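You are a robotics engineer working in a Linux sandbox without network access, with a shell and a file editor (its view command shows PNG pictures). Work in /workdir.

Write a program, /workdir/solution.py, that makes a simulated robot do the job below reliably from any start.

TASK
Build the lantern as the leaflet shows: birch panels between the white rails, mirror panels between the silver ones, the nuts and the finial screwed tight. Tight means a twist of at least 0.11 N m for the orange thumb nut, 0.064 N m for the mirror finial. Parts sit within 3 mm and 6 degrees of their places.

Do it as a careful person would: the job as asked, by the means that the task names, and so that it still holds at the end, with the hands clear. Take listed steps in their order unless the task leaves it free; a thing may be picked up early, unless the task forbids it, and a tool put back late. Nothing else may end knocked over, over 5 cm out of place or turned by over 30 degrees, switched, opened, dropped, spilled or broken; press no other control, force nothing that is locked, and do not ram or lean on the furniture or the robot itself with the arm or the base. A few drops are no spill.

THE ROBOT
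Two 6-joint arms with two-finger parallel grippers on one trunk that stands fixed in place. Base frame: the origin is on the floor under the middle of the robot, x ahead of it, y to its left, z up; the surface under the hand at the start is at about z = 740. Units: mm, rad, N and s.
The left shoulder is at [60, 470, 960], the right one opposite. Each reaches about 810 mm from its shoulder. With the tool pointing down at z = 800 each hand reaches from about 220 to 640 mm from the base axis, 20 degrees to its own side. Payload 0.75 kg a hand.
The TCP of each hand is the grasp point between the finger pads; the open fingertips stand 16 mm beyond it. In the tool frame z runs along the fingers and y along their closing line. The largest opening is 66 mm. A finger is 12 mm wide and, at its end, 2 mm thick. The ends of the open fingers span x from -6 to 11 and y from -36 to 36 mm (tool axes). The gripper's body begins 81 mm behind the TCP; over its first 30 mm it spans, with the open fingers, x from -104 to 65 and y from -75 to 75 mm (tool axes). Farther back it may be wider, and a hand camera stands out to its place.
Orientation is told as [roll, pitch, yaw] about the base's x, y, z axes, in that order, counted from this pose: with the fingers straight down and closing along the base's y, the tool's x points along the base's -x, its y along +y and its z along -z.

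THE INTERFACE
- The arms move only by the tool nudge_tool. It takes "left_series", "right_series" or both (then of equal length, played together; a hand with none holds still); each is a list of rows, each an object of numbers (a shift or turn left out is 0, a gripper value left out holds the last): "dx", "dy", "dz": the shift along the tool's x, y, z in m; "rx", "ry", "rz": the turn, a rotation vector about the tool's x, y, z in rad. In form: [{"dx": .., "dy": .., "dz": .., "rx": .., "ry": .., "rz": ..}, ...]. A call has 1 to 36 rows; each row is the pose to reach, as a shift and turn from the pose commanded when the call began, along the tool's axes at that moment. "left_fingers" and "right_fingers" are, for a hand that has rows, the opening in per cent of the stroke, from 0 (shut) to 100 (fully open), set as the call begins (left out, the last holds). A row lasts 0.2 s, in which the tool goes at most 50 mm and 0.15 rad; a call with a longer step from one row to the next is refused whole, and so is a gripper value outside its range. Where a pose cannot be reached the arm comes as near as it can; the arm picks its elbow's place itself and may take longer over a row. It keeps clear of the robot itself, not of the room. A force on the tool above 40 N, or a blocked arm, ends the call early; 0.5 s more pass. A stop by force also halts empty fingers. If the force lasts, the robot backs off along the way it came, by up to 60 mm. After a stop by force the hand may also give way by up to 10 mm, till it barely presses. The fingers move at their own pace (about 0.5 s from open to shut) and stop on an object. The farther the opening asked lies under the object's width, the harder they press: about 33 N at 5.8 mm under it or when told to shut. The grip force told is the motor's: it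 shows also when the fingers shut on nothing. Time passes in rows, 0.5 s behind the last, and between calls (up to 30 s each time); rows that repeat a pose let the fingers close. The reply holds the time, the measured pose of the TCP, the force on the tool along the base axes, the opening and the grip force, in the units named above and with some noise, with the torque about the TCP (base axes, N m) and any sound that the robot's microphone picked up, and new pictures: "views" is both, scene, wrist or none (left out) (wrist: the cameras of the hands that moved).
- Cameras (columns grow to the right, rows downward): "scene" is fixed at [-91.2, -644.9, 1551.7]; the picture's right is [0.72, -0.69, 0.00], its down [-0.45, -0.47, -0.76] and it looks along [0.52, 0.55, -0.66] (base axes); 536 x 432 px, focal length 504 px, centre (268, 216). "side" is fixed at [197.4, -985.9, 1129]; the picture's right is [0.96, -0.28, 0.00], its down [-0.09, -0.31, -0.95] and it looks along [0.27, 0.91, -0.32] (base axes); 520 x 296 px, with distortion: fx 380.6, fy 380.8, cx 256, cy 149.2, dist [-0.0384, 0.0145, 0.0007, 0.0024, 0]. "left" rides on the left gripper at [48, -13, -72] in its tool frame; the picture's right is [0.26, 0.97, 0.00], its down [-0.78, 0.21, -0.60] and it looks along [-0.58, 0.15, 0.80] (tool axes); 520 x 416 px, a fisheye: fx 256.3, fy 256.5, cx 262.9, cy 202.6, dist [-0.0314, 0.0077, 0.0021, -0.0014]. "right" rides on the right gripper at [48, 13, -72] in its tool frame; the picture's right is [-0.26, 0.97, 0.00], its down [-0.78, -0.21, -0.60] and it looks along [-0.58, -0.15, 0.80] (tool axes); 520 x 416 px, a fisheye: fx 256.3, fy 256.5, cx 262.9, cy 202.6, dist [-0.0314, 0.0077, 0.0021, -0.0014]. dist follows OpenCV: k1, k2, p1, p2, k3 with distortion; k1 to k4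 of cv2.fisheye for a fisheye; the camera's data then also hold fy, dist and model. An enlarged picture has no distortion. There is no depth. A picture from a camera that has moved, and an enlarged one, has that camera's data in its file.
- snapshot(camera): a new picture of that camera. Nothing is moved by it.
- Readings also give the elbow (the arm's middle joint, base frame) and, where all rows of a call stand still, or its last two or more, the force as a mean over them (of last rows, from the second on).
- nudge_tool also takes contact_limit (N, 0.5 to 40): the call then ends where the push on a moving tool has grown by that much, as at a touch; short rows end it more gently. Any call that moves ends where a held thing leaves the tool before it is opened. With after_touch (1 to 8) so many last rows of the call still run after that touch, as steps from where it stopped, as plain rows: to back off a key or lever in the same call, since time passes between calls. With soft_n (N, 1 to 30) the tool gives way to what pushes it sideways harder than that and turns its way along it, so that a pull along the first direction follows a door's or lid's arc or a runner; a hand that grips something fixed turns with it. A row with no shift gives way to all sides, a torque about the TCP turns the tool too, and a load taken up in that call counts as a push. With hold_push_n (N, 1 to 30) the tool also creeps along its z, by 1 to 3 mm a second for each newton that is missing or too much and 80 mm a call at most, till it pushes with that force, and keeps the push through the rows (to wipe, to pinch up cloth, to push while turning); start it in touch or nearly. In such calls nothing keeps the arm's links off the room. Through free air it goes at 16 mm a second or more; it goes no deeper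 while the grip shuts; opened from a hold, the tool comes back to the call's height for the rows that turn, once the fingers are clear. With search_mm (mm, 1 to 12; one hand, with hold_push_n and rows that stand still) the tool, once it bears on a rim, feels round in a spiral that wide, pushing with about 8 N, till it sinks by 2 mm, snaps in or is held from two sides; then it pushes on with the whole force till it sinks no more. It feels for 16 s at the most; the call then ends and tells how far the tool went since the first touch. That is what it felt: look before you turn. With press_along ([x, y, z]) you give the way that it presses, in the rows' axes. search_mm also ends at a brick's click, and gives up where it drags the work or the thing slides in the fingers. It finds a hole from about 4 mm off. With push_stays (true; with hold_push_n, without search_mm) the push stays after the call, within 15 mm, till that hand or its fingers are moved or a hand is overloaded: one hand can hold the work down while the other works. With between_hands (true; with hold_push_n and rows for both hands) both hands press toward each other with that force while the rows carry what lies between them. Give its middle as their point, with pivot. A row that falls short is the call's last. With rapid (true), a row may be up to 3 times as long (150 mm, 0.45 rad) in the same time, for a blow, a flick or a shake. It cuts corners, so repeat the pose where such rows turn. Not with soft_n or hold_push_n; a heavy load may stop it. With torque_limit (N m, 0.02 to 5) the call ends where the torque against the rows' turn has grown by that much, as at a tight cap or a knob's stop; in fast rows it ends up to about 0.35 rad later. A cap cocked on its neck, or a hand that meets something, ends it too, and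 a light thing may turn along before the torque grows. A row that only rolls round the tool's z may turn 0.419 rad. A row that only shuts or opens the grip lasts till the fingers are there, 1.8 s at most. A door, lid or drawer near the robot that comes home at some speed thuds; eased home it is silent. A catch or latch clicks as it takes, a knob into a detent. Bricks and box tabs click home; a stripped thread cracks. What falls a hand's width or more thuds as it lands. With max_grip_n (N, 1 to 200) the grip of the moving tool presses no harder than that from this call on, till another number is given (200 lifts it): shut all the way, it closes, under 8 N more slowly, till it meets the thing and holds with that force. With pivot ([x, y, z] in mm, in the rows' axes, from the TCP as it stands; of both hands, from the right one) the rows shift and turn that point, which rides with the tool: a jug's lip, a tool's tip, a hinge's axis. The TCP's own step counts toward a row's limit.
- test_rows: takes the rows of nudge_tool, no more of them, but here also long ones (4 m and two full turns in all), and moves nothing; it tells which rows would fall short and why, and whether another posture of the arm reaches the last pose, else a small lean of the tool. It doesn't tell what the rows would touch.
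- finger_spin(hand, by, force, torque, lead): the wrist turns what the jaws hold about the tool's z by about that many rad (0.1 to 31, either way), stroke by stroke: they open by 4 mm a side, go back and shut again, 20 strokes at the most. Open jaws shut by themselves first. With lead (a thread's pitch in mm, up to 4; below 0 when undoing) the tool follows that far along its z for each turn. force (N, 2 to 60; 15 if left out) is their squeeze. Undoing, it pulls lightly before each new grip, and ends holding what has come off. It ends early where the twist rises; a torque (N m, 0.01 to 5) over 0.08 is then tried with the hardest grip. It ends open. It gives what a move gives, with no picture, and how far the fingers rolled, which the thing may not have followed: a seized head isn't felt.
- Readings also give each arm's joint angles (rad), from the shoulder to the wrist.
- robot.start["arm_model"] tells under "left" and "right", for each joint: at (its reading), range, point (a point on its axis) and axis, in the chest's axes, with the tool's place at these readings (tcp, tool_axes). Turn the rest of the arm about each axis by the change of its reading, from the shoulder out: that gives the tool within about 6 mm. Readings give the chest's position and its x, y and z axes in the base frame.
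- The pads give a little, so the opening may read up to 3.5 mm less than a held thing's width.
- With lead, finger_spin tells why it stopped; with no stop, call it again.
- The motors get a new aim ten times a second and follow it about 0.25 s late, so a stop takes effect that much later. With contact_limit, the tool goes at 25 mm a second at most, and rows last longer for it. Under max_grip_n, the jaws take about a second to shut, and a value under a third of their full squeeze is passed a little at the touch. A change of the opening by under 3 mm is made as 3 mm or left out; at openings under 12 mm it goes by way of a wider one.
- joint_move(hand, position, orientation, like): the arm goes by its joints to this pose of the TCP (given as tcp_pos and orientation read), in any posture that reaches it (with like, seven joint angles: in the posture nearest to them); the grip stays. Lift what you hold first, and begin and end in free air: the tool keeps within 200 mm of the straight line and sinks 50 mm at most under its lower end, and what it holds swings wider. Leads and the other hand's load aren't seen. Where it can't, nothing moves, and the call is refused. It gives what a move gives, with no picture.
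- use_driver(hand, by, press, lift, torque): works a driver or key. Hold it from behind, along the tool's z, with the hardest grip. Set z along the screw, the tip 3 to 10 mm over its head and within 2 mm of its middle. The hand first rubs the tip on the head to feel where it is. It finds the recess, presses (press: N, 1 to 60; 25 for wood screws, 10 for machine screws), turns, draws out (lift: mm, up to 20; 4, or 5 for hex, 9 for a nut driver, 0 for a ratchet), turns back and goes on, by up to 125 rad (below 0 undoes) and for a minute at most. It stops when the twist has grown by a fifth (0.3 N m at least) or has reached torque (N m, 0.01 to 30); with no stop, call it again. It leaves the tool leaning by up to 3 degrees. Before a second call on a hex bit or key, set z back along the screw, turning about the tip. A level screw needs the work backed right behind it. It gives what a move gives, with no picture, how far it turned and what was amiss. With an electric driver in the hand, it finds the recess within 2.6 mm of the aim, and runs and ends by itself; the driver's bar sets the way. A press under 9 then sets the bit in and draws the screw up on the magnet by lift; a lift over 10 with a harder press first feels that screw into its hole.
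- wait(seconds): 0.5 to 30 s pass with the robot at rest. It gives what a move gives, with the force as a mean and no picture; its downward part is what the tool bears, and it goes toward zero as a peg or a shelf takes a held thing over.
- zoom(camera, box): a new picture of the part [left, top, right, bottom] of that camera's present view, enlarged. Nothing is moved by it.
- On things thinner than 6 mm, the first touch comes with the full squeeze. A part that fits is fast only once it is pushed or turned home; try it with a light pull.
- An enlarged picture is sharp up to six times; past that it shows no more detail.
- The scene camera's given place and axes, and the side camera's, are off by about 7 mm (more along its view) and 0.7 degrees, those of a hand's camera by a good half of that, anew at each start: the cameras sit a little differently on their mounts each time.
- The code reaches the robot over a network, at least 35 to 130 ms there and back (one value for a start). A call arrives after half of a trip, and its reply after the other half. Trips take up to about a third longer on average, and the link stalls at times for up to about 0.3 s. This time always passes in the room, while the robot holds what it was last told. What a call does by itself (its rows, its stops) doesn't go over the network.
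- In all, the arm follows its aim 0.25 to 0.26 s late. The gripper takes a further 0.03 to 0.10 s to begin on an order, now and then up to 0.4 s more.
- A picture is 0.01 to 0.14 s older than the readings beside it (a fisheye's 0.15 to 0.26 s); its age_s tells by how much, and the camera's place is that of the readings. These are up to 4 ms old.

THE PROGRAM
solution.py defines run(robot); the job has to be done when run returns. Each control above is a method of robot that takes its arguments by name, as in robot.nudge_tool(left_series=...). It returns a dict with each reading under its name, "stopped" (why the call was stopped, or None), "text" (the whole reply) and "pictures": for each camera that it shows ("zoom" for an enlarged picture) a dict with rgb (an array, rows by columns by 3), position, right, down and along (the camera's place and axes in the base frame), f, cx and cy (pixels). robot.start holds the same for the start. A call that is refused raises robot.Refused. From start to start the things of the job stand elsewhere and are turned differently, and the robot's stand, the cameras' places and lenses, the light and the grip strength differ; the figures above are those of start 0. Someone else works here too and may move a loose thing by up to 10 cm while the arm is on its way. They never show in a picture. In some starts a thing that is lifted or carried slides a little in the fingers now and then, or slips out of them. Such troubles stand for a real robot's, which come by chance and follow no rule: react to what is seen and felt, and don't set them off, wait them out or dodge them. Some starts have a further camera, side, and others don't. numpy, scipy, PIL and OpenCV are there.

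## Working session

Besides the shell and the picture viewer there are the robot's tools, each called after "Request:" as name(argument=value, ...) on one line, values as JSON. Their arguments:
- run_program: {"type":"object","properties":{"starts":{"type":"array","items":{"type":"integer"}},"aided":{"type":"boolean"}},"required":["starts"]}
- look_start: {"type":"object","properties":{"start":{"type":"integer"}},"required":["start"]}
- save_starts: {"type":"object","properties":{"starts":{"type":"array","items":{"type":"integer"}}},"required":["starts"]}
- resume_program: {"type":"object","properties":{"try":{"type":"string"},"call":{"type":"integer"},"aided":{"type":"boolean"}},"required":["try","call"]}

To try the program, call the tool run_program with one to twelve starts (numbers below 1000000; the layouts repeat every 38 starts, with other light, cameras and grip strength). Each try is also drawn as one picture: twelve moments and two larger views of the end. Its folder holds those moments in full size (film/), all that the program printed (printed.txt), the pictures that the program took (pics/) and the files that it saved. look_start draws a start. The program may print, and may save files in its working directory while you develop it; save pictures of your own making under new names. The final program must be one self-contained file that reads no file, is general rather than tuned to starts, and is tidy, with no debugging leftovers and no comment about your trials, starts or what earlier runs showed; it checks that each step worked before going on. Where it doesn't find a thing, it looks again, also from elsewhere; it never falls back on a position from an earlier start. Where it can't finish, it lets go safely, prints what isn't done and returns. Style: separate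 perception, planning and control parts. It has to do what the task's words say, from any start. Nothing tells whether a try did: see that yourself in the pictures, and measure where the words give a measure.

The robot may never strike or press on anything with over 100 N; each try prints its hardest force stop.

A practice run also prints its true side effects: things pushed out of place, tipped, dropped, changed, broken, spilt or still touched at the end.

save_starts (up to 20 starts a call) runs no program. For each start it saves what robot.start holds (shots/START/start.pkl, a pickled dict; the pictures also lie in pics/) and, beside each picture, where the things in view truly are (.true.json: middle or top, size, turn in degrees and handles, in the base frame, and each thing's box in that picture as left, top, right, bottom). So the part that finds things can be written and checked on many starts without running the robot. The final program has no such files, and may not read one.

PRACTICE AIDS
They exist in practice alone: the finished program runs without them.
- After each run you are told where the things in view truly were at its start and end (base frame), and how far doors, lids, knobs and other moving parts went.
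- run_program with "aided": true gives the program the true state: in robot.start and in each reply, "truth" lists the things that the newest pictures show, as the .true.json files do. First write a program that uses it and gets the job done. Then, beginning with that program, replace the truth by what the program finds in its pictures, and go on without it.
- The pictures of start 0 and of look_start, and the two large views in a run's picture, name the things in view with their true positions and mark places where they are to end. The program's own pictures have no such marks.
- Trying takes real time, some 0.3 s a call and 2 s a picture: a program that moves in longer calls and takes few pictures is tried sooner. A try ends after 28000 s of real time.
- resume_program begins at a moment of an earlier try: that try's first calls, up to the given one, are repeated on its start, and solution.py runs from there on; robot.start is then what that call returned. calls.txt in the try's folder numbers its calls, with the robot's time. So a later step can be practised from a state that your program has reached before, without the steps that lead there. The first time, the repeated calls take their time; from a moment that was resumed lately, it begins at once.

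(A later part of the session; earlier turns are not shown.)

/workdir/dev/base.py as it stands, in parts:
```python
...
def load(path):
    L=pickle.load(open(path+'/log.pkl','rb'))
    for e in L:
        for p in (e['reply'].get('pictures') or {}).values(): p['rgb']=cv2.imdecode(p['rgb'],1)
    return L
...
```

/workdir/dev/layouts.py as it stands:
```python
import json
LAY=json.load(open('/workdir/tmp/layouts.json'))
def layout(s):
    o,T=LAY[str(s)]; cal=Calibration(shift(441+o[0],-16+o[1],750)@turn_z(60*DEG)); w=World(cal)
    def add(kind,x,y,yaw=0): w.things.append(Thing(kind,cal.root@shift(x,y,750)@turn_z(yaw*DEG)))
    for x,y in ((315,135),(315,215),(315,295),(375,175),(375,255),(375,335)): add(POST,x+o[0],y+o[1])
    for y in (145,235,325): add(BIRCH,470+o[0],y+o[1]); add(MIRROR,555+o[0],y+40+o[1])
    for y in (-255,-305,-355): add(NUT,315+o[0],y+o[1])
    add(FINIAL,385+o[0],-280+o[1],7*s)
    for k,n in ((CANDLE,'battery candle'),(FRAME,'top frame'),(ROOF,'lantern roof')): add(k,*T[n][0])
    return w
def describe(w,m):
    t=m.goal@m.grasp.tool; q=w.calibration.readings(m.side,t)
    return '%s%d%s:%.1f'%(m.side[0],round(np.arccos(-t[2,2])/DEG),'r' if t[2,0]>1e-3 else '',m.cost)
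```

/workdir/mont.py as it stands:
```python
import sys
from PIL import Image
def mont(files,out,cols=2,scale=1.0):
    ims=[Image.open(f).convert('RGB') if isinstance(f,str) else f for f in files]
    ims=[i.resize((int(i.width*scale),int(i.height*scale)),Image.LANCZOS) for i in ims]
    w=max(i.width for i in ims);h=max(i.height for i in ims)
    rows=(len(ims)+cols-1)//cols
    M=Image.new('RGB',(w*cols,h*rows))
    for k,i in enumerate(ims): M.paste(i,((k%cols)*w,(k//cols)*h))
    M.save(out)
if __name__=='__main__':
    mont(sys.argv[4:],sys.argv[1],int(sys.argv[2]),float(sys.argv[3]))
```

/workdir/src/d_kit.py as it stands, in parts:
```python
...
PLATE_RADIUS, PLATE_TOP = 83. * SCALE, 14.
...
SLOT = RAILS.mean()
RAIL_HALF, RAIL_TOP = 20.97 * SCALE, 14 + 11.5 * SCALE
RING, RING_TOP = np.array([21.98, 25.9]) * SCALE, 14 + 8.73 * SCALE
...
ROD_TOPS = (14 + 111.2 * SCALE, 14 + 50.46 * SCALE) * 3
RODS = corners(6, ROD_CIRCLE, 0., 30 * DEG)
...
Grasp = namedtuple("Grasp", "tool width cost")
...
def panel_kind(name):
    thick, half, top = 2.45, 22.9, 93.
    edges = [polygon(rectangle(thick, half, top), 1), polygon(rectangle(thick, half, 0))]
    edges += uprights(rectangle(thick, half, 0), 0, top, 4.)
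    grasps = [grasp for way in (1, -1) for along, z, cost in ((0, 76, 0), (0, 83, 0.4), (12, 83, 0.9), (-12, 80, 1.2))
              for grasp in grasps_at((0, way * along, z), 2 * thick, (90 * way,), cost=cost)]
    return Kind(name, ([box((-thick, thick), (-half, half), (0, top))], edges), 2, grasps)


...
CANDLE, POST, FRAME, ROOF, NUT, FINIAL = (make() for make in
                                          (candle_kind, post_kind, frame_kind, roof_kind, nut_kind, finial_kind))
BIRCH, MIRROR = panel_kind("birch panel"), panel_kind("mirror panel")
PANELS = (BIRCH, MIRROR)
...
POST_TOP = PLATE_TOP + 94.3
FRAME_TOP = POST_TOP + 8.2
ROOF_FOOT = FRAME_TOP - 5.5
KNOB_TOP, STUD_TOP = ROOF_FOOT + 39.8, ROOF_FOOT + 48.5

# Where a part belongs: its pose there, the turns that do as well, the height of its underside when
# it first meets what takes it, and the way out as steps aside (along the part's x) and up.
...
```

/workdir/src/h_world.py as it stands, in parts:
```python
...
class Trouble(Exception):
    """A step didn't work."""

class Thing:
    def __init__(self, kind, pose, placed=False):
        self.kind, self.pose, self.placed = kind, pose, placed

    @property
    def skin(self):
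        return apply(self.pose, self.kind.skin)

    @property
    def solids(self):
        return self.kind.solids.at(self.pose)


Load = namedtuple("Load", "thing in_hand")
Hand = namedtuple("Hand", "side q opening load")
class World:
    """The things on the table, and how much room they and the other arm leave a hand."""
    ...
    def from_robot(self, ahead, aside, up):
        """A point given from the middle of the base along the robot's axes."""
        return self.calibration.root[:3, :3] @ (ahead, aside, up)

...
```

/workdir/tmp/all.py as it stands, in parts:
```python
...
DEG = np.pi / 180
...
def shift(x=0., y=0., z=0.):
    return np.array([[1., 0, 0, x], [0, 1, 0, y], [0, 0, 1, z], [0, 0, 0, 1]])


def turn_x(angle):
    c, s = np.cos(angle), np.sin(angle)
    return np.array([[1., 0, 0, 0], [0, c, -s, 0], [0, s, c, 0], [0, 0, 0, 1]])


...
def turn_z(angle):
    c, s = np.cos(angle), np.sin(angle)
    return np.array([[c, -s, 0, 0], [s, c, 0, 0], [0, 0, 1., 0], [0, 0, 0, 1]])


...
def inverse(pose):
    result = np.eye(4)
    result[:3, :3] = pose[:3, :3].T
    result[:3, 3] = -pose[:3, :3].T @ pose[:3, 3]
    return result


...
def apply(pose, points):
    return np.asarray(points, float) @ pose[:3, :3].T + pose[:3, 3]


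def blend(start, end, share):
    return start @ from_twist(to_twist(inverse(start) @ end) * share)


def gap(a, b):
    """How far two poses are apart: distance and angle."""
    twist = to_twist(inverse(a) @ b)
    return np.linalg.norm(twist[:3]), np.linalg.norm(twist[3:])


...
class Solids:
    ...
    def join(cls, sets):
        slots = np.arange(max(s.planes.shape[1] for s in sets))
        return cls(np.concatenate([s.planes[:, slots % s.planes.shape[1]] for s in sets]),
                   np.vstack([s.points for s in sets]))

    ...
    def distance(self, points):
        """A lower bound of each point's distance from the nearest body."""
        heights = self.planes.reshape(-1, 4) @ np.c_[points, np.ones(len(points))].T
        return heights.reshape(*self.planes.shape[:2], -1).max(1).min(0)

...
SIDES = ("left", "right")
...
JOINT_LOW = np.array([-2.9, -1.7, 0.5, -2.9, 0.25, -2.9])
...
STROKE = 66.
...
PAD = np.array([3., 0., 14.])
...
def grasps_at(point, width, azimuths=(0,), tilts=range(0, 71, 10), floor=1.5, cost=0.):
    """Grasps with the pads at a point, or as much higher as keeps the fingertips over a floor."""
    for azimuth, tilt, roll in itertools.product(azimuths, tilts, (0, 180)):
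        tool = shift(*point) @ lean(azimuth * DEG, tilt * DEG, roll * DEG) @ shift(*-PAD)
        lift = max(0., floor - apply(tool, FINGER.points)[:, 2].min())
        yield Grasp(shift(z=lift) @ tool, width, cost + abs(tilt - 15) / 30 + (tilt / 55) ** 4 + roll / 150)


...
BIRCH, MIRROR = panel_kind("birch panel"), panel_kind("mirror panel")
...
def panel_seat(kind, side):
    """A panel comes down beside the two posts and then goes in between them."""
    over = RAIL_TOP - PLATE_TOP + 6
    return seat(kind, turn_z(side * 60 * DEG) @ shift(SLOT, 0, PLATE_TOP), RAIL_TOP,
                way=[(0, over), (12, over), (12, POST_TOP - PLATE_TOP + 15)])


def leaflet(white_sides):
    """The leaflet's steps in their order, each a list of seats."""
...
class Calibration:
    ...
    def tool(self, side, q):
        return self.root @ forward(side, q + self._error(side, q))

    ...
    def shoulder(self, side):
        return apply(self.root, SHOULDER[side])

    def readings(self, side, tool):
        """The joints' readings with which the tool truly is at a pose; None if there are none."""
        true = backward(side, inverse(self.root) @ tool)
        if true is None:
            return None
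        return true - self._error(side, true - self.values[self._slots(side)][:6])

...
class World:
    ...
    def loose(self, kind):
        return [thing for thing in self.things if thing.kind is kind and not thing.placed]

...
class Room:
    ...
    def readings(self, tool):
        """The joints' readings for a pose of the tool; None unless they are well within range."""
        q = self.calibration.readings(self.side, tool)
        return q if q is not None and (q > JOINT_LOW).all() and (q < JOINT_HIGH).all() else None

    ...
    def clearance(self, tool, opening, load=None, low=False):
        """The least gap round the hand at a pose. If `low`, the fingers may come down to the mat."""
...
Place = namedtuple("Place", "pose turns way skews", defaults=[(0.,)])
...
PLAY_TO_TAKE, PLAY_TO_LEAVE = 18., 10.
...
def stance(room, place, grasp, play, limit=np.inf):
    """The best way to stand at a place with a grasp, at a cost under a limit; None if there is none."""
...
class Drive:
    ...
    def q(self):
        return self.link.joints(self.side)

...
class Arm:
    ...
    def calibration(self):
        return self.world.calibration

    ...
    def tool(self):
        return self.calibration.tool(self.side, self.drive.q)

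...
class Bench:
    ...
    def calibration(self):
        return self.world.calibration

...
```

```bash
cd /workdir && ls shots | head -30; python3 - <<'EOF'
import pickle
s=pickle.load(open('/workdir/shots/0/start.pkl','rb'))
for j in s['arm_model']['right']['joints'] if isinstance(s['arm_model']['right'],dict) and 'joints' in s['arm_model']['right'] else [s['arm_model']['right']]: print(j)
EOF
cat runs/007_start*/log.txt | grep -i -E "white|swap" | head; cat dev/e5.py | head -50
```

```text
0
1
10
11
12
13
14
15
16
17
18
19
2
3
4
5
6
7
8
9
{'at': [0.79116, 0.44488, 0.0, 1.26048, 0.00227, 1.45403, 0.78645], 'range': [[-3.05433, 3.05433], [-1.81514, 1.22173], [0.0, 0.0], [0.03491, 3.10669], [-3.05433, 3.05433], [-1.8326, 2.19911], [-3.05433, 3.05433]], 'point': [[60.0, -470.0, -48.1], [60.0, -470.0, 0.0], [60.0, -470.0, 0.0], [188.5, -340.0, 245.2], [327.9, -199.0, 218.4], [397.6, -128.5, 204.9], [396.1, -129.7, 100.2]], 'axis': [[0.0, 0.0, 1.0], [-0.7112, 0.703, 0.0], [0.0, 0.0, 0.0], [-0.7112, 0.703, 0.0], [0.6967, 0.7047, -0.1341], [-0.7109, 0.7033, 0.0023], [-0.0141, -0.011, -0.9998]], 'slides': [False, False, False, False, False, False, False], 'tcp': [394.8, -130.7, 5.2], 'tool_axes': [[-0.9999, -0.0036, 0.0134], [-0.0037, 0.9999, -0.0109], [-0.0133, -0.011, -0.9999]]}
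  38   65.6 white [1, 3, 5] False [442.18 -16.39 748.63   1.06]
  38   70.2 white [1, 3, 5] False [493.92 -63.05 751.     1.05]
  42   77.7 white [1, 3, 5] False [437.03 134.03 750.67   1.05]
  38   67.9 white [1, 3, 5] False [538.94  30.04 750.07   1.05]
def main(robot):
    start_truth = robot.start['truth']
    b = Bench(robot); b.wake(); views = []
    for side in ('right', 'left'):
        views += b.calibrate(b.arms[side], side == 'right'); b.park(b.arms[side])
    b.white_sides = white_sides(views); note('white', b.white_sides, long_rods_swapped(views), b.calibration.values[36:])
    keep('calib', views=views, truth=start_truth, root=b.calibration.root)
    checkpoint(b)
    cal = b.calibration; R = cal.root.copy(); R[:3, 3] = 0
    for side, spots in (('right', ((-80, -150), (70, -170), (50, -360), (-100, -330))), ('left', ((-90, 170), (70, 190), (70, 340), (-90, 320)))):
        arm = b.arms[side]
        for x, y in spots:
            q = look_posture(arm.room(), apply(R, (x, y, 0)), 300, 0, -5 * DEG)
            if q is None: note('no look', x, y); continue
            arm.travel(q, rest=1); keep('survey', view=arm.wide_view())
        Dev.truth = start_truth + [t for t in (Dev.truth or []) if t['name'] not in [s['name'] for s in start_truth]]
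        T = list(Dev.truth)
        names = ('candle', 'roof', 'frame', 'nut', 'finial') if side == 'right' else ('post', 'birch', 'mirror')
        for name in names:
            Dev.truth = T; c = truth(b, name)
            if name == 'finial' and not c: X = truth(b, 'nut')[0][0] * [0, 0, 1] + apply(R, (-55, -265, 0))
            elif not c: continue
            else: X = max(c, key=lambda e: e[1]['centre'][1])[0]
            rad = dict(candle=45, roof=60, frame=90, nut=22, finial=45, post=55, birch=58, mirror=58)[name]
            tall = name in ('post', 'birch', 'mirror')
            for sw, ti, ro in ((0, -10, 0), (-60, 15, 0), (60, 15, 0), (0, 22, 0), (0, 30, 150)):
                arm2 = arm.room(); arm2.points = np.vstack([arm2.points, box(np.arange(-300, 300, 20), np.arange(-500, 500, 20), [95 if tall else 55]) @ R[:3, :3].T])
                q = look_posture(arm2, X, 210 if rad > 50 else 180, sw * DEG, ti * DEG, ro * DEG)
                if q is None: note('no look', name, sw); continue
                arm.travel(q, rest=1); keep('part', name=name, X=X, view=arm.close_view(X + np.vstack([np.eye(3), -np.eye(3)]) * rad))
        rng = np.random.default_rng(1)
        for k in range(4):
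            X = RODS[k + 1] + [0, 0, 215]
            for tilt in np.arange(15 + 10 * k, 80, 5):
                tool = shift(*X) @ lean(bearing_from(arm.room(), X) + rng.uniform(-.5, .5), tilt * DEG)
                if arm.room().readings(tool) is not None: break
            else: continue
            note('servo', side, tilt, arm.readings(tool))
            arm.travel(arm.readings(shift(z=12) @ tool))
            for j in range(2):
                t2 = shift(*rng.normal(0, 1, 3)) @ tool; P = apply(inverse(t2), X - [0, 0, 60])
                arm.settle(t2, P, 0.2, 3)
                for dz in (8, 16, 40):
                    arm.glide(shift(z=-dz) @ t2, speed=30, free=False)
                    note('down', dz, apply(arm.tool, P) - apply(shift(z=-dz) @ t2, P), (arm.drive.q - arm.drive.goal) * 1e3)
            note('learnt', arm.drive.play.learnt.T * 1e3, weight_torques(side, arm.drive.q))
        b.park(arm)
```

```bash
cd /workdir && cat tmp/d1.py; grep -v anchor runs/010_start38/log.txt | cut -c1-200 | head -60
```

```text
exec(open('/workdir/dev/lib.py').read())
for s in [int(a) for a in sys.argv[1].split(',')]:
    K=kept('/workdir/runs/007_start%d'%s); V=[e['view'] for e in K if e['tag']=='survey']+K[0]['views'][::4]; R=K[0]['root']
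    T=[(t['name'].split()[-1] if 'panel' not in t['name'] else t['name'],apply(R,t['centre'])) for t in K[0]['truth']]
    n=[p for m,p in T if m=='nut'][0]; T+=[('nut',n+R[:3,:3]@(0,-50*k,0)) for k in (1,2)]+[('finial',n+R[:3,:3]@(70,-25,0))]
    print(s,len(V)); reg=box((-190,170),(-470,410),(0,))@R[:3,:3].T
    for kind,c in ((CANDLE,1),(POST,6),(BIRCH,6),(FRAME,1),(ROOF,1),(NUT,3),(FINIAL,1)):
        t0=time.time(); C=find_parts(kind,V,reg,c); out=[]
        for sc,p in sorted(C,key=lambda e:-e[0]):
            m,d=min([(m,np.linalg.norm((q-p[:3,3])[:2])) for m,q in T],key=lambda e:e[1])
            out.append('%.2f%s'%(sc,'*' if d<16 and m.split()[-1] in kind.name else '('+m[:2]+')' if d<50 else '')+(m[0]+'%.2f'%whiteness(p,V) if kind is BIRCH else ''))
        print('  ',kind.name,'%.1fs'%(time.time()-t0),*out)
  38   65.5 plan left 1.83 20.00
  40   68.6 seen 0.83 121 [ 0.27 -0.71 -0.27 -0.31  0.01  0.57]
  42   71.9 at grasp [ 1.38 -0.67  2.26  0.28  0.35 -0.14]
  43   73.3 closed 3.90 32.70 [ 1.05  0.03  2.74  0.03  0.08 -0.09]
  46   76.4 held 3.90 0.92 89 [ 0.05 -0.22 -0.78 -0.25 -0.19 -0.18] [0.18 0.47 0.59]
  46   76.4 watch (np.float64(2.0880959233567076), array([ 0.51,  0.52,  1.8 ,  1.38,  0.84, -2.08]))
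  51   87.8 meas 0.95 64 [-0.78 -0.27  0.13] [-0.04 -0.07] [0.11 0.73 0.97]
  51   87.8 meas 0.80 94 [-2.23 -1.04 -0.41] [1.18 0.53] [0.44 0.31 0.17]
  51   87.8 meas 0.81 160 [-1.29  0.02 -0.52] [ 0.47 -0.3 ] [0.08 0.2  0.16]
  54   89.2 meas 1.00 66 [0.08 0.23 0.27] [-0.21 -0.21] [0.09 0.6  0.61]
  54   89.2 meas 0.72 95 [-0.51 -0.43  0.15] [0.29 0.27] [0.55 0.37 0.18]
  54   89.2 meas 0.82 161 [-0.08  0.31  0.16] [-0.08 -0.24] [0.08 0.18 0.15]
  54   89.2 CHECKPOINT  cpu 5.00 wall 175.62
  58   95.1 peck 0 [0.1  1.34 1.29] [-0.26  0.75 -2.08] [-0.26  0.84 -8.07] [1.1, -1.8, 3.2]
  62  101.1 peck 0 [0.09 2.55 2.2 ] [ 0.89  2.2  -3.41] [ 0.04  2.13 -8.25] [1.0, -2.7, 2.0]
  66  107.1 peck 0.70 [-0.22  3.07  1.49] [-0.15  1.55 -4.48] [-0.42  0.81 -7.96] [0.3, -0.9, 3.4]
  70  113.0 peck 0.70 [-0.97  2.21  2.69] [ 0.87  2.11 -4.81] [ 0.42  1.83 -9.86] [0.4, -2.9, 5.8]
  74  118.8 peck 1.40 [-0.55  2.28  1.36] [-0.99  1.49 -4.15] [-0.71  1.79 -9.74] [1.2, -3.7, 7.9]
  76  118.8 pressed 0.91 47 [-0.29  0.64 -0.01] [ 0.44 -0.79] [0.23 1.46 0.75]
  76  118.8 pressed 0.81 79 [-0.34 -0.12 -0.27] [ 0.9  -0.08] [0.66 0.42 0.17]
  76  118.8 pressed 0.80 127 [ 0.14  0.46 -0.22] [ 0.34 -0.72] [0.12 0.2  0.16]
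  80  125.2 peck 1.40 [1.95 0.48 0.05] [ 2.12  0.72 -2.8 ] [ 1.03  0.56 -7.78] [0.3, -1.1, 2.1]
  84  131.0 peck 1.40 [1.89 1.81 3.2 ] [ 0.97  1.7  -3.22] [ 0.57  1.87 -8.8 ] [0.0, -0.6, 2.7]
  88  136.9 peck 1.40 [-3.06  2.88  2.34] [-3.7   2.61  1.94] [-5.03  1.58  2.02] [-1.8, 1.1, 12.9]
  92  142.8 peck 2.20 [-2.42  3.06  2.28] [-2.96  2.9   1.88] [-4.8   2.41  1.65] [-6.0, 4.9, 15.7]
  96  148.6 peck 2.20 [2.09 1.48 1.17] [ 1.57  1.75 -4.21] [ 1.62  1.65 -9.78] [1.7, -4.6, 2.4]
 100  154.5 peck 3.20 [-3.07  2.53  2.23] [-5.9   1.91  1.71] [-7.87  1.41  1.58] [1.7, -5.7, 17.9]
 102  154.5 pressed 0.89 74 [-0.03  2.96 -0.07] [-0.23 -1.17] [0.09 0.43 0.94]
 102  154.5 pressed 0.83 96 [-0.21  1.55  0.46] [ 0.42 -0.39] [0.48 0.31 0.17]
 102  154.5 pressed 0.85 170 [0.59 2.63 0.12] [-0.46 -1.01] [0.07 0.16 0.13]
 106  160.8 peck 3.20 [3.91 0.64 0.06] [ 4.42  0.42 -4.38] [ 3.41  0.74 -9.84] [0.1, 0.4, 2.4]
 110  166.7 peck 0 [-0.95  1.7   2.27] [-1.47  0.85  1.79] [-3.06  0.21  2.1 ] [-2.6, 2.1, 13.7]
 113  168.4 meas 0.91 67 [-1.59 -1.6  -0.1 ] [1.07 1.17] [0.1  0.49 0.97]
 113  168.4 meas 0.79 96 [-1.3  -1.9  -0.45] [0.8  0.98] [0.67 0.45 0.25]
 113  168.4 meas 0.85 161 [-1.11 -1.83 -0.53] [1.  1.2] [0.08 0.18 0.13]
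 113  168.4 END cpu 6.54 wall 365.23
```

```bash
cd /workdir && cat > tmp/p2.py <<'EOF'
exec(open('/workdir/dev/lib.py').read()); exec(open('/workdir/dev/layouts.py').read())
JOINT_LOW[2]=float(sys.argv[1])
G=[(z,al,g) for way in (1,-1) for al,z in ((0,76),(0,83),(0,86),(12,83),(12,86),(17,86),(-12,80),(-12,86)) for g in grasps_at((0,way*al,z),4.9,(90*way,),range(0,76,5)) ]
G=[g for g in G if g[2].tool[2,0]<1e-3 or True]
seen=set()
for s in (1,2,5,14,18,11):
    o=tuple(LAY[str(s)][0])
    w=layout(s); L=leaflet([1,3,5])
    for st in L[0]+L[1]:
        th=w.loose(st.kind)[0]; th.pose,th.placed=st.pose,True
    for k in (5,):
        st=panel_seat(BIRCH,k); goal=Place(st.pose,st.turns,[(0,18),(12,18),(12,60),(float(sys.argv[2]),109)])
        for side in SIDES:
            room=w.room(side); r=[]
            for z,al,g in G:
                p=stance(room,goal,g,PLAY_TO_LEAVE,50)
                if p: r.append((room.readings(p.tool)[2],z,al,round(np.arccos(-g.tool[2,2])/DEG),room.clearance(p.tool,15,low=True),'r' if g.tool[2,0]>1e-3 else ''))
            print(s,o,side,' '.join('[q%.2f z%d a%d t%d c%.0f%s]'%e for e in sorted(r,reverse=True)[:7]))
EOF
time python3 tmp/p2.py 0.3 22
```

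```text
1 (0, -50) left [q0.83 z86 a12 t55 c4] [q0.73 z83 a12 t50 c5] [q0.73 z86 a12 t50 c6] [q0.71 z86 a0 t45 c4] [q0.60 z83 a12 t45 c6] [q0.60 z86 a12 t45 c6] [q0.56 z86 a0 t40 c5]
1 (0, -50) right [q1.39 z86 a12 t55 c4] [q1.39 z86 a12 t55 c4] [q1.36 z83 a12 t50 c5] [q1.36 z83 a12 t50 c5] [q1.36 z86 a12 t50 c6] [q1.36 z86 a12 t50 c6] [q1.33 z86 a12 t45 c5r]
2 (50, 0) left [q0.71 z86 a12 t55 c4] [q0.61 z83 a12 t50 c5] [q0.61 z86 a12 t50 c6] [q0.59 z86 a0 t45 c4]
2 (50, 0) right [q0.90 z86 a12 t55 c4] [q0.90 z86 a12 t55 c4] [q0.84 z83 a12 t50 c5] [q0.83 z86 a12 t50 c6] [q0.78 z86 a12 t45 c5r] [q0.75 z83 a12 t45 c6] [q0.75 z86 a12 t45 c6]
5 (100, 50) left 
5 (100, 50) right 
14 (50, -50) left 
14 (50, -50) right [q1.10 z86 a12 t55 c4] [q1.10 z86 a12 t55 c4] [q1.06 z83 a12 t50 c5] [q1.06 z83 a12 t50 c5] [q1.06 z86 a12 t50 c6] [q1.06 z86 a12 t50 c6] [q1.02 z86 a12 t45 c5r]
18 (100, 0) left 
18 (100, 0) right 
11 (50, 100) left [q1.16 z86 a12 t55 c4] [q1.16 z86 a12 t55 c4] [q1.12 z83 a12 t50 c5] [q1.12 z83 a12 t50 c5] [q1.12 z86 a12 t50 c6] [q1.12 z86 a12 t50 c6] [q1.11 z86 a0 t45 c4]
11 (50, 100) right 
real	0m9.732s
user	0m16.313s
sys	0m0.126s
```

```bash
cd /workdir && cp -r src src_old_handover && cat > src/i_grasps.py <<'EOF'


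# ======================================================================
# Planning: which hand takes a part, and how
# ======================================================================

Stance = namedtuple("Stance", "cost side grasp pose tool")
Move = namedtuple("Move", "cost thing take place put")

PLAY_TO_TAKE, PLAY_TO_LEAVE = 18., 10.
LEAST_GAP = 2.
WORST_COST, DETOUR_COST = 14., 2.


def along(pose, aside, up):
    """The shift that takes a part from its place to a point of the way out."""
    return shift(*aside * pose[:3, 0] + [0, 0, up])


def strain(q):
    """How awkward a posture is: stretched out, twisted, or with the wrist nearly straight."""
    return max(0., 0.95 - q[2]) * 3 + max(0., 0.6 - q[4]) * 4 + abs(q[3]) * 0.4 + abs(q[5]) * 0.15


def least_gap(room, tools, opening, enough):
    """The least gap round the hand along straight lines through some poses."""
    least = np.inf
    for start, end in zip(tools, tools[1:]):
        done, length = 0., gap(start, end)[0]
        while least >= enough and done < length:
            here = room.clearance(blend(start, end, done / length), opening, low=True)
            least, done = min(least, here), done + max(5., 1.5 * here)
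    return least


def stance(room, place, grasp, play, limit=np.inf, enough=LEAST_GAP):
    """The best way to stand at a place with a grasp, at a cost under a limit; None if there is none."""
    reached = []
    for turn, skew in itertools.product(place.turns, place.skews):
        pose = place.pose @ turn
        tool = pose @ grasp.tool @ shift(*PAD) @ turn_x(skew) @ shift(*-PAD)
        low = room.readings(tool)
        high = None if low is None else room.readings(along(pose, *place.way[-1]) @ tool)
        if high is not None and np.abs(high - low).max() < 1.:
            reached.append(Stance(max(strain(low), strain(high)) + abs(skew) * 12, room.side, grasp, pose, tool))
    best = None
    for option in sorted(reached, key=lambda option: option.cost):
        if option.cost >= limit:
            break
        tool, opening = option.tool, min(grasp.width + play, STROKE)
        least = least_gap(room, [tool, shift(z=place.way[-1][1]) @ tool], opening, enough)
        if least >= enough and len(place.way) > 1:
            tools = [tool] + [along(option.pose, *step) @ tool for step in place.way]
            least = min(least, least_gap(room, tools, grasp.width, enough))
        cost = option.cost + max(0., 7 - least) * 0.15
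        if least >= enough and cost < limit:
            best, limit = option._replace(cost=cost), cost
    return best


def plan_move(rooms, kind, starts, place, limit):
    """The easiest way for one hand to carry a part to a place; `starts` maps parts to their places."""
    best = None
    for grasp, room in itertools.product(kind.grasps, rooms):
        if grasp.cost >= limit:
            break
        put = stance(room, place, grasp, PLAY_TO_LEAVE, limit - grasp.cost)
        for thing, start in starts.items() if put else ():
            take = stance(room, start, grasp, PLAY_TO_TAKE, 2 * (limit - grasp.cost - put.cost))
            if take:
                limit = grasp.cost + put.cost + take.cost / 2
                best = Move(limit, thing, take, place, put)
    return best


def stopovers(world, kind):
    """Where a part may wait for another grasp: a panel in a free slot, the others on the mat."""
    solids = world.solids()
    if kind in PANELS:
        slots = [slot(kind, side) for side in range(6)]
        return [place for place in slots if solids.distance(apply(place.pose, [(0, 0, 50)]))[0] > 5]
    spots = [world.from_robot(ahead, aside, 0) for ahead in range(-135, 100, 35) for aside in range(-280, 281, 35)
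             if ahead - kind.radius > World.MAT_NEAR]
    spots = [spot for spot in spots if solids.distance(np.array([spot + [0, 0, 5]]))[0] > kind.radius + 38]
    spots.sort(key=lambda spot: max(np.linalg.norm(spot - world.calibration.shoulder(side)) for side in SIDES))
    yaws = np.arange(0, 360 / kind.folds, 30) * DEG if kind.folds else [0.]
    return [Place(kind, shift(*spot) @ turn_z(yaw), kind.turns, [(0, 45)]) for spot in spots[:12:2] for yaw in yaws]


def pickup(kind, pose):
    """Where a loose part stands, as a place to take it from. A panel may be taken askew."""
    if kind in PANELS:
        return Place(kind, pose, kind.turns, [(0, 36)], skews=np.array([0, -4, 4, -8, 8]) * DEG)
    return Place(kind, pose, kind.turns, [(0, 50)])


def plan_detour(rooms, world, starts, seat, limit):
    """The first leg of the easiest way to a seat by a stopover. Its cost is that of both legs."""
    best = None
    for stop in stopovers(world, seat.kind):
        again = {None: stop if stop.mouth else pickup(seat.kind, stop.pose)}
        second = gap(stop.pose, seat.pose)[0] > 10 and plan_move(rooms, seat.kind, again, seat, limit - 0.5)
        first = second and plan_move(rooms, seat.kind, starts, stop, limit - second.cost)
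        if first:
            best = first._replace(cost=first.cost + second.cost)
            limit = best.cost - 0.5
    return best


def plan_next(world, seat):
    """Which loose part goes to a seat, and its next move: straight there if that is easy enough."""
    rooms, things = [world.room(side) for side in SIDES], world.loose(seat.kind)
    waiting = [thing for thing in things if thing.slot]
    starts = {thing: thing.slot or pickup(thing.kind, thing.pose) for thing in waiting or things}
    best = plan_move(rooms, seat.kind, starts, seat, WORST_COST)
    if best is None or best.cost > DETOUR_COST + 1.2:
        best = plan_detour(rooms, world, starts, seat, best.cost - DETOUR_COST if best else WORST_COST) or best
    if best is None:
        raise Trouble("no way to bring the %s to its place" % seat.kind.name)
    return best


def plan_put(world, side, load, places):
    """The first of some places to which a hand can bring what it holds, and its stance there."""
    room, grasp = world.room(side), Grasp(inverse(load.in_hand), load.width, 0.)
    for place in places:
        put = stance(room, place, grasp, PLAY_TO_LEAVE, enough=-0.5)
        if put:
            return place, put
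    raise Trouble("no place for the %s as it is held" % load.thing.kind.name)
EOF
python3 - <<'EOF'
import re
p='/workdir/src/d_kit.py'; s=open(p).read()
i=s.index('# Where a part belongs')
s=s[:i]+'''# A place for a part: its pose there, the turns that do as well, and the way out as steps aside (along
# the part's x) and up. If something takes the part in, `mouth` is the height of the part's underside
# where the two first meet. `skews` are the angles by which a hand may stand askew there.
Place = namedtuple("Place", "kind pose turns way mouth skews", defaults=[None, (0.,)])


def seat(kind, pose, mouth, over=22., turns=None):
    return Place(kind, pose, turns or kind.turns, [(0, mouth - pose[2, 3] + over)], mouth)


def slot(kind, side):
    """A panel comes down beside the two posts and then goes in between them."""
    over = RAIL_TOP - PLATE_TOP + 7
    return Place(kind, turn_z(side * 60 * DEG) @ shift(SLOT, 0, PLATE_TOP), kind.turns,
                 [(0, over), (14, over), (14, POST_TOP - PLATE_TOP + 15)], RAIL_TOP)


def leaflet(white_sides):
    """The leaflet's steps in their order, each a list of places."""
    return [[seat(CANDLE, shift(z=PLATE_TOP), RING_TOP, over=55.)],
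            [seat(POST, shift(*RODS[rod, :2], PLATE_TOP), ROD_TOPS[rod]) for rod in range(6)],
            [slot(BIRCH, side) for side in range(6) if side in white_sides],
            [slot(MIRROR, side) for side in range(6) if side not in white_sides],
            [seat(FRAME, shift(z=POST_TOP), ROD_TOPS[0])],
            [seat(NUT, shift(*RODS[rod, :2], FRAME_TOP), ROD_TOPS[rod]) for rod in (0, 2, 4)],
            [seat(ROOF, shift(z=ROOF_FOOT), FRAME_TOP, over=40.)],
            [seat(FINIAL, shift(z=KNOB_TOP), STUD_TOP, turns=NUT.turns)]]
'''
s=s.replace('((0, 76, 0), (0, 83, 0.4), (12, 83, 0.9), (-12, 80, 1.2))','((0, 76, 0), (0, 83, 0.4), (12, 83, 0.9))')
open(p,'w').write(s)
p='/workdir/src/h_world.py'; s=open(p).read()
s=s.replace('''class Thing:
    def __init__(self, kind, pose, placed=False):
        self.kind, self.pose, self.placed = kind, pose, placed
''','''class Blocked(Trouble):
    """An arm has no free way."""


class Thing:
    """Something on the table. A part is `placed` once it is where it belongs; a panel may wait in a `slot`."""

    def __init__(self, kind, pose, placed=False):
        self.kind, self.pose, self.placed, self.slot = kind, pose, placed, None
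''').replace('Load = namedtuple("Load", "thing in_hand")','Load = namedtuple("Load", "thing in_hand width")')
open(p,'w').write(s)
EOF
cat > tmp/p1.py <<'EOF'
exec(open('/workdir/dev/lib.py').read()); exec(open('/workdir/dev/layouts.py').read())
def ds(st): return '%s%d%s'%(st.side[0],round(np.arccos(-st.grasp.tool[2,2])/DEG),'r' if st.grasp.tool[2,0]>1e-3 else '')+('s' if gap(st.pose@st.grasp.tool,st.tool)[1]>.01 else '')
for s in [int(a) for a in sys.argv[1].split(',')]:
    w=layout(s); t0=time.time(); out=[]
    for step in leaflet([1,3,5]):
        out.append('|')
        for st in sorted(step,key=lambda st:-st.pose[:3,3]@w.from_robot(1,0,0)):
            for k in range(3):
                try: m=plan_next(w,st); th=m.thing
                except Trouble: out.append('--'); th=w.loose(st.kind)[0]; break
                stop=m.place is not st
                out.append(ds(m.take)+':%.1f'%m.cost+('+' if stop else ''))
                if not stop: break
                th.pose=m.put.pose; th.slot=m.place if m.place.mouth else None
            th.pose,th.placed=st.pose,True
    print(s,LAY[str(s)][0],*out,'t%.0f'%(time.time()-t0),flush=True)
EOF
(python3 tmp/p1.py 0,1,2,3,4,5 &  python3 tmp/p1.py 9,11,14,15,17,18; wait)
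```

```text
0 [0, 0] | r10:1.1 | r30:0.7 l20:0.9 l20:0.4 l40:1.7 l10:0.2 l30:0.9 | l30:3.1 l10:1.1 l30:2.0 | l20:0.9 l20:1.6+ -- l20:0.8 | r10:0.4 | r20:1.1 r30:1.6 r10:1.1 | r20:0.6 | r20:0.7 t7
9 [-50, 50] | r10:1.4 | l20:0.9 l10:0.2 l10:0.3 l20:0.5 l10:0.3 l10:0.3 | l20:0.8 l10:0.6 l10:0.7 | l10:0.4 l10:1.3+ -- l10:0.5 | r10:0.5 | r20:1.1 r30:1.8 r10:1.0 | r20:0.6 | r20:0.7 t7
11 [50, 100] | l10:0.5 | l30:1.2 l20:0.4 l10:0.2 l20:0.7 l10:0.2 l20:0.4 | l30:2.3 l10:0.6 l20:1.0 | l10:0.5 l10:4.8+ -- -- | r40:1.8 | l40:2.4 r10:1.3+ l10:1.0 r30:1.6 | r40:2.4 | r40:2.5 t8
1 [0, -50] | r30:2.8+ r10:0.6 | r20:0.2 r30:1.0 l20:0.8 r30:1.5 l20:0.4 l30:1.5 | l50:5.1 l20:2.3+ -- l20:2.2+ -- | l30:1.7 l20:2.0+ -- l20:1.7 | r10:0.3 | r20:1.1 r20:1.2 r10:1.1 | r10:0.5 | r10:0.6 t28
14 [50, -50] | r10:0.9 | r30:0.7 l40:2.2 l30:1.0 r40:1.9 l20:0.8 l40:1.8 | l30:5.9+ -- l30:3.6+ -- l50:4.9 | l30:2.7 l30:3.6+ -- -- | r10:0.4 | r20:1.1 r30:1.7 r10:1.1 | r20:0.4 | r20:0.8 t22
2 [50, 0] | r20:1.7 | r30:1.3 l30:1.5 l20:0.6 l40:2.4 l20:0.4 l30:1.1 | l50:5.4 l30:3.0 l30:2.9 | l30:1.7 l20:2.6+ -- -- | r20:0.5 | r30:1.6 r40:2.3 r10:1.1 | r30:1.0 | r30:1.2 t7
3 [0, 150] | l10:0.5 | l20:0.4 l10:0.3 l10:0.3 l10:0.3 l10:0.3 l10:0.3 | l10:0.5 l10:0.6 l10:0.4 | l10:0.3 l10:0.9 l10:0.5 | r40:2.2 | l20:1.2 l30:1.8 r30:1.7 | l10:1.0 | l30:1.3 t5
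15 [50, 50] | r10:1.4+ l20:1.2 | l40:1.8 l30:0.9 l20:0.4 l30:1.5 l10:0.2 l20:0.7 | l40:3.7 l10:0.8 l30:1.8 | l20:0.9 l20:3.2+ -- -- | r30:1.1 | r40:2.2 r40:3.1 r20:1.1 | r30:1.7 | r40:1.7 t10
17 [0, 50] | r40:2.3+ l10:0.5 | l30:1.1 l20:0.4 l10:0.2 l20:0.9 l10:0.2 l20:0.5 | l20:1.7 l10:0.6 l20:1.0 | l10:0.4 l10:1.9+ -- l10:0.5 | r20:0.6 | r30:1.6 r40:2.3 r10:1.0 | l20:0.6 | r30:1.1 t12
4 [0, 100] | r40:2.6+ l10:0.6 | l20:0.8 l10:0.2 l10:0.2 l20:0.4 l10:0.3 l10:0.3 | l20:0.8 l10:0.6 l10:0.4 | l10:0.3 l30:3.1 l10:0.5 | r30:1.3 | l30:1.4 r10:1.4+ l10:1.0 r20:1.1 | r40:1.7 | r40:1.7 t14
5 [100, 50] | r10:4.4+ l20r:4.2 | r50:3.4 l30:1.6 l20:0.8 l40:2.0 l20:0.4 l30:0.9 | -- l20:2.0 l30:2.4 | l30s:2.4 l20s:6.2+ -- -- | r40:1.6 | r40:3.1 r10:1.3+ l20:1.1 r30:1.5 | r40:2.2 | r40:2.3 t9
18 [100, 0] | r20r:4.2 | r40:1.7 l40:2.1 l30:1.0 l20:0.8+ r20:0.4 l20:0.6 l40:1.9 | -- l30:6.1+ -- l50:4.6 | l30s:3.4 l30s:5.9+ -- -- | r30:1.3 | r40:2.2 r40:2.7 r20:1.1 | r30:1.6 | r40:1.7 t11
```

```bash
cd /workdir && python3 - <<'EOF'
p='/workdir/src/i_grasps.py'; s=open(p).read()
s=s.replace('''    """Where a loose part stands, as a place to take it from. A panel may be taken askew."""
    if kind in PANELS:
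        return Place(kind, pose, kind.turns, [(0, 36)], skews=np.array([0, -4, 4, -8, 8]) * DEG)
''','''    """Where a loose part stands, as a place to take it from. A panel may be taken askew from its holder."""
    if in_slot(pose):
        return Place(kind, pose, kind.turns, [(0, POST_TOP - PLATE_TOP + 10)])
    if kind in PANELS:
        return Place(kind, pose, kind.turns, [(0, 36)], skews=np.array([0, -4, 4, -8, 8]) * DEG)
''')
s=s.replace('''def pickup(kind, pose):''','''def in_slot(pose):
    return pose[2, 3] > PLATE_TOP / 2 and abs(np.hypot(*pose[:2, 3]) - SLOT) < 3


def pickup(kind, pose):''')
s=s.replace("again = {None: stop if stop.mouth else pickup(seat.kind, stop.pose)}","again = {None: pickup(seat.kind, stop.pose)}")
s=s.replace("if thing.slot]","if in_slot(thing.pose)]").replace("thing.slot or pickup","pickup")
open(p,'w').write(s)
p='/workdir/src/h_world.py'; s=open(p).read()
s=s.replace('''A part is `placed` once it is where it belongs; a panel may wait in a `slot`."""''','''A part is `placed` once it is where it belongs."""''').replace("self.kind, self.pose, self.placed, self.slot = kind, pose, placed, None","self.kind, self.pose, self.placed = kind, pose, placed")
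open(p,'w').write(s)
EOF
(python3 tmp/p1.py 0,1,2,3,4,5 &  python3 tmp/p1.py 9,11,14,15,17,18; wait) | cut -d'|' -f1,4,5
```

```text
9 [-50, 50] | l20:0.8 l10:0.6 l10:0.7 | l10:0.4 l10:1.1+ r20:0.6 l10:0.5 
0 [0, 0] | l30:3.1 l10:1.1 l30:2.0 | l20:0.9 l20:1.4+ r20:0.6 l20:0.8 
11 [50, 100] | l30:2.3 l10:0.6 l20:1.0 | l10:0.5 l10:4.2+ r40:3.7 l10:0.7 
1 [0, -50] | l20:2.9+ r20:1.3 l20:2.3+ r10:0.6 l40:4.2 | l30:1.7 l20:2.0+ r10:0.3 l20:1.7 
2 [50, 0] | l50:5.4 l30:3.0 l30:2.9 | l30:1.7 l20:2.2+ r20:0.9 l20:1.9 
14 [50, -50] | l30:5.6+ r30:3.0 l30:3.4+ r20:0.7 l50:4.9 | l30:2.7 l30:3.3+ r20:0.6 l30s:3.4 
3 [0, 150] | l10:0.5 l10:0.6 l10:0.4 | l10:0.3 l10:0.9 l10:0.5 
15 [50, 50] | l40:3.7 l10:0.8 l30:1.8 | l20:0.9 l20:2.7+ r30:1.9 l20:1.0 
17 [0, 50] | l20:1.7 l10:0.6 l20:1.0 | l10:0.4 l10:1.5+ r20:1.0 l10:0.5 
4 [0, 100] | l20:0.8 l10:0.6 l10:0.4 | l10:0.3 l30:3.1 l10:0.5 
18 [100, 0] | -- l30:5.7+ r40:3.1 l50:4.6 | l30s:3.4 l30s:5.6+ r30:2.0 l40s:4.4 
5 [100, 50] | -- l20:2.0 l30:2.4 | l30s:2.4 l20s:5.8+ r40:3.5 l20s:2.8 
```

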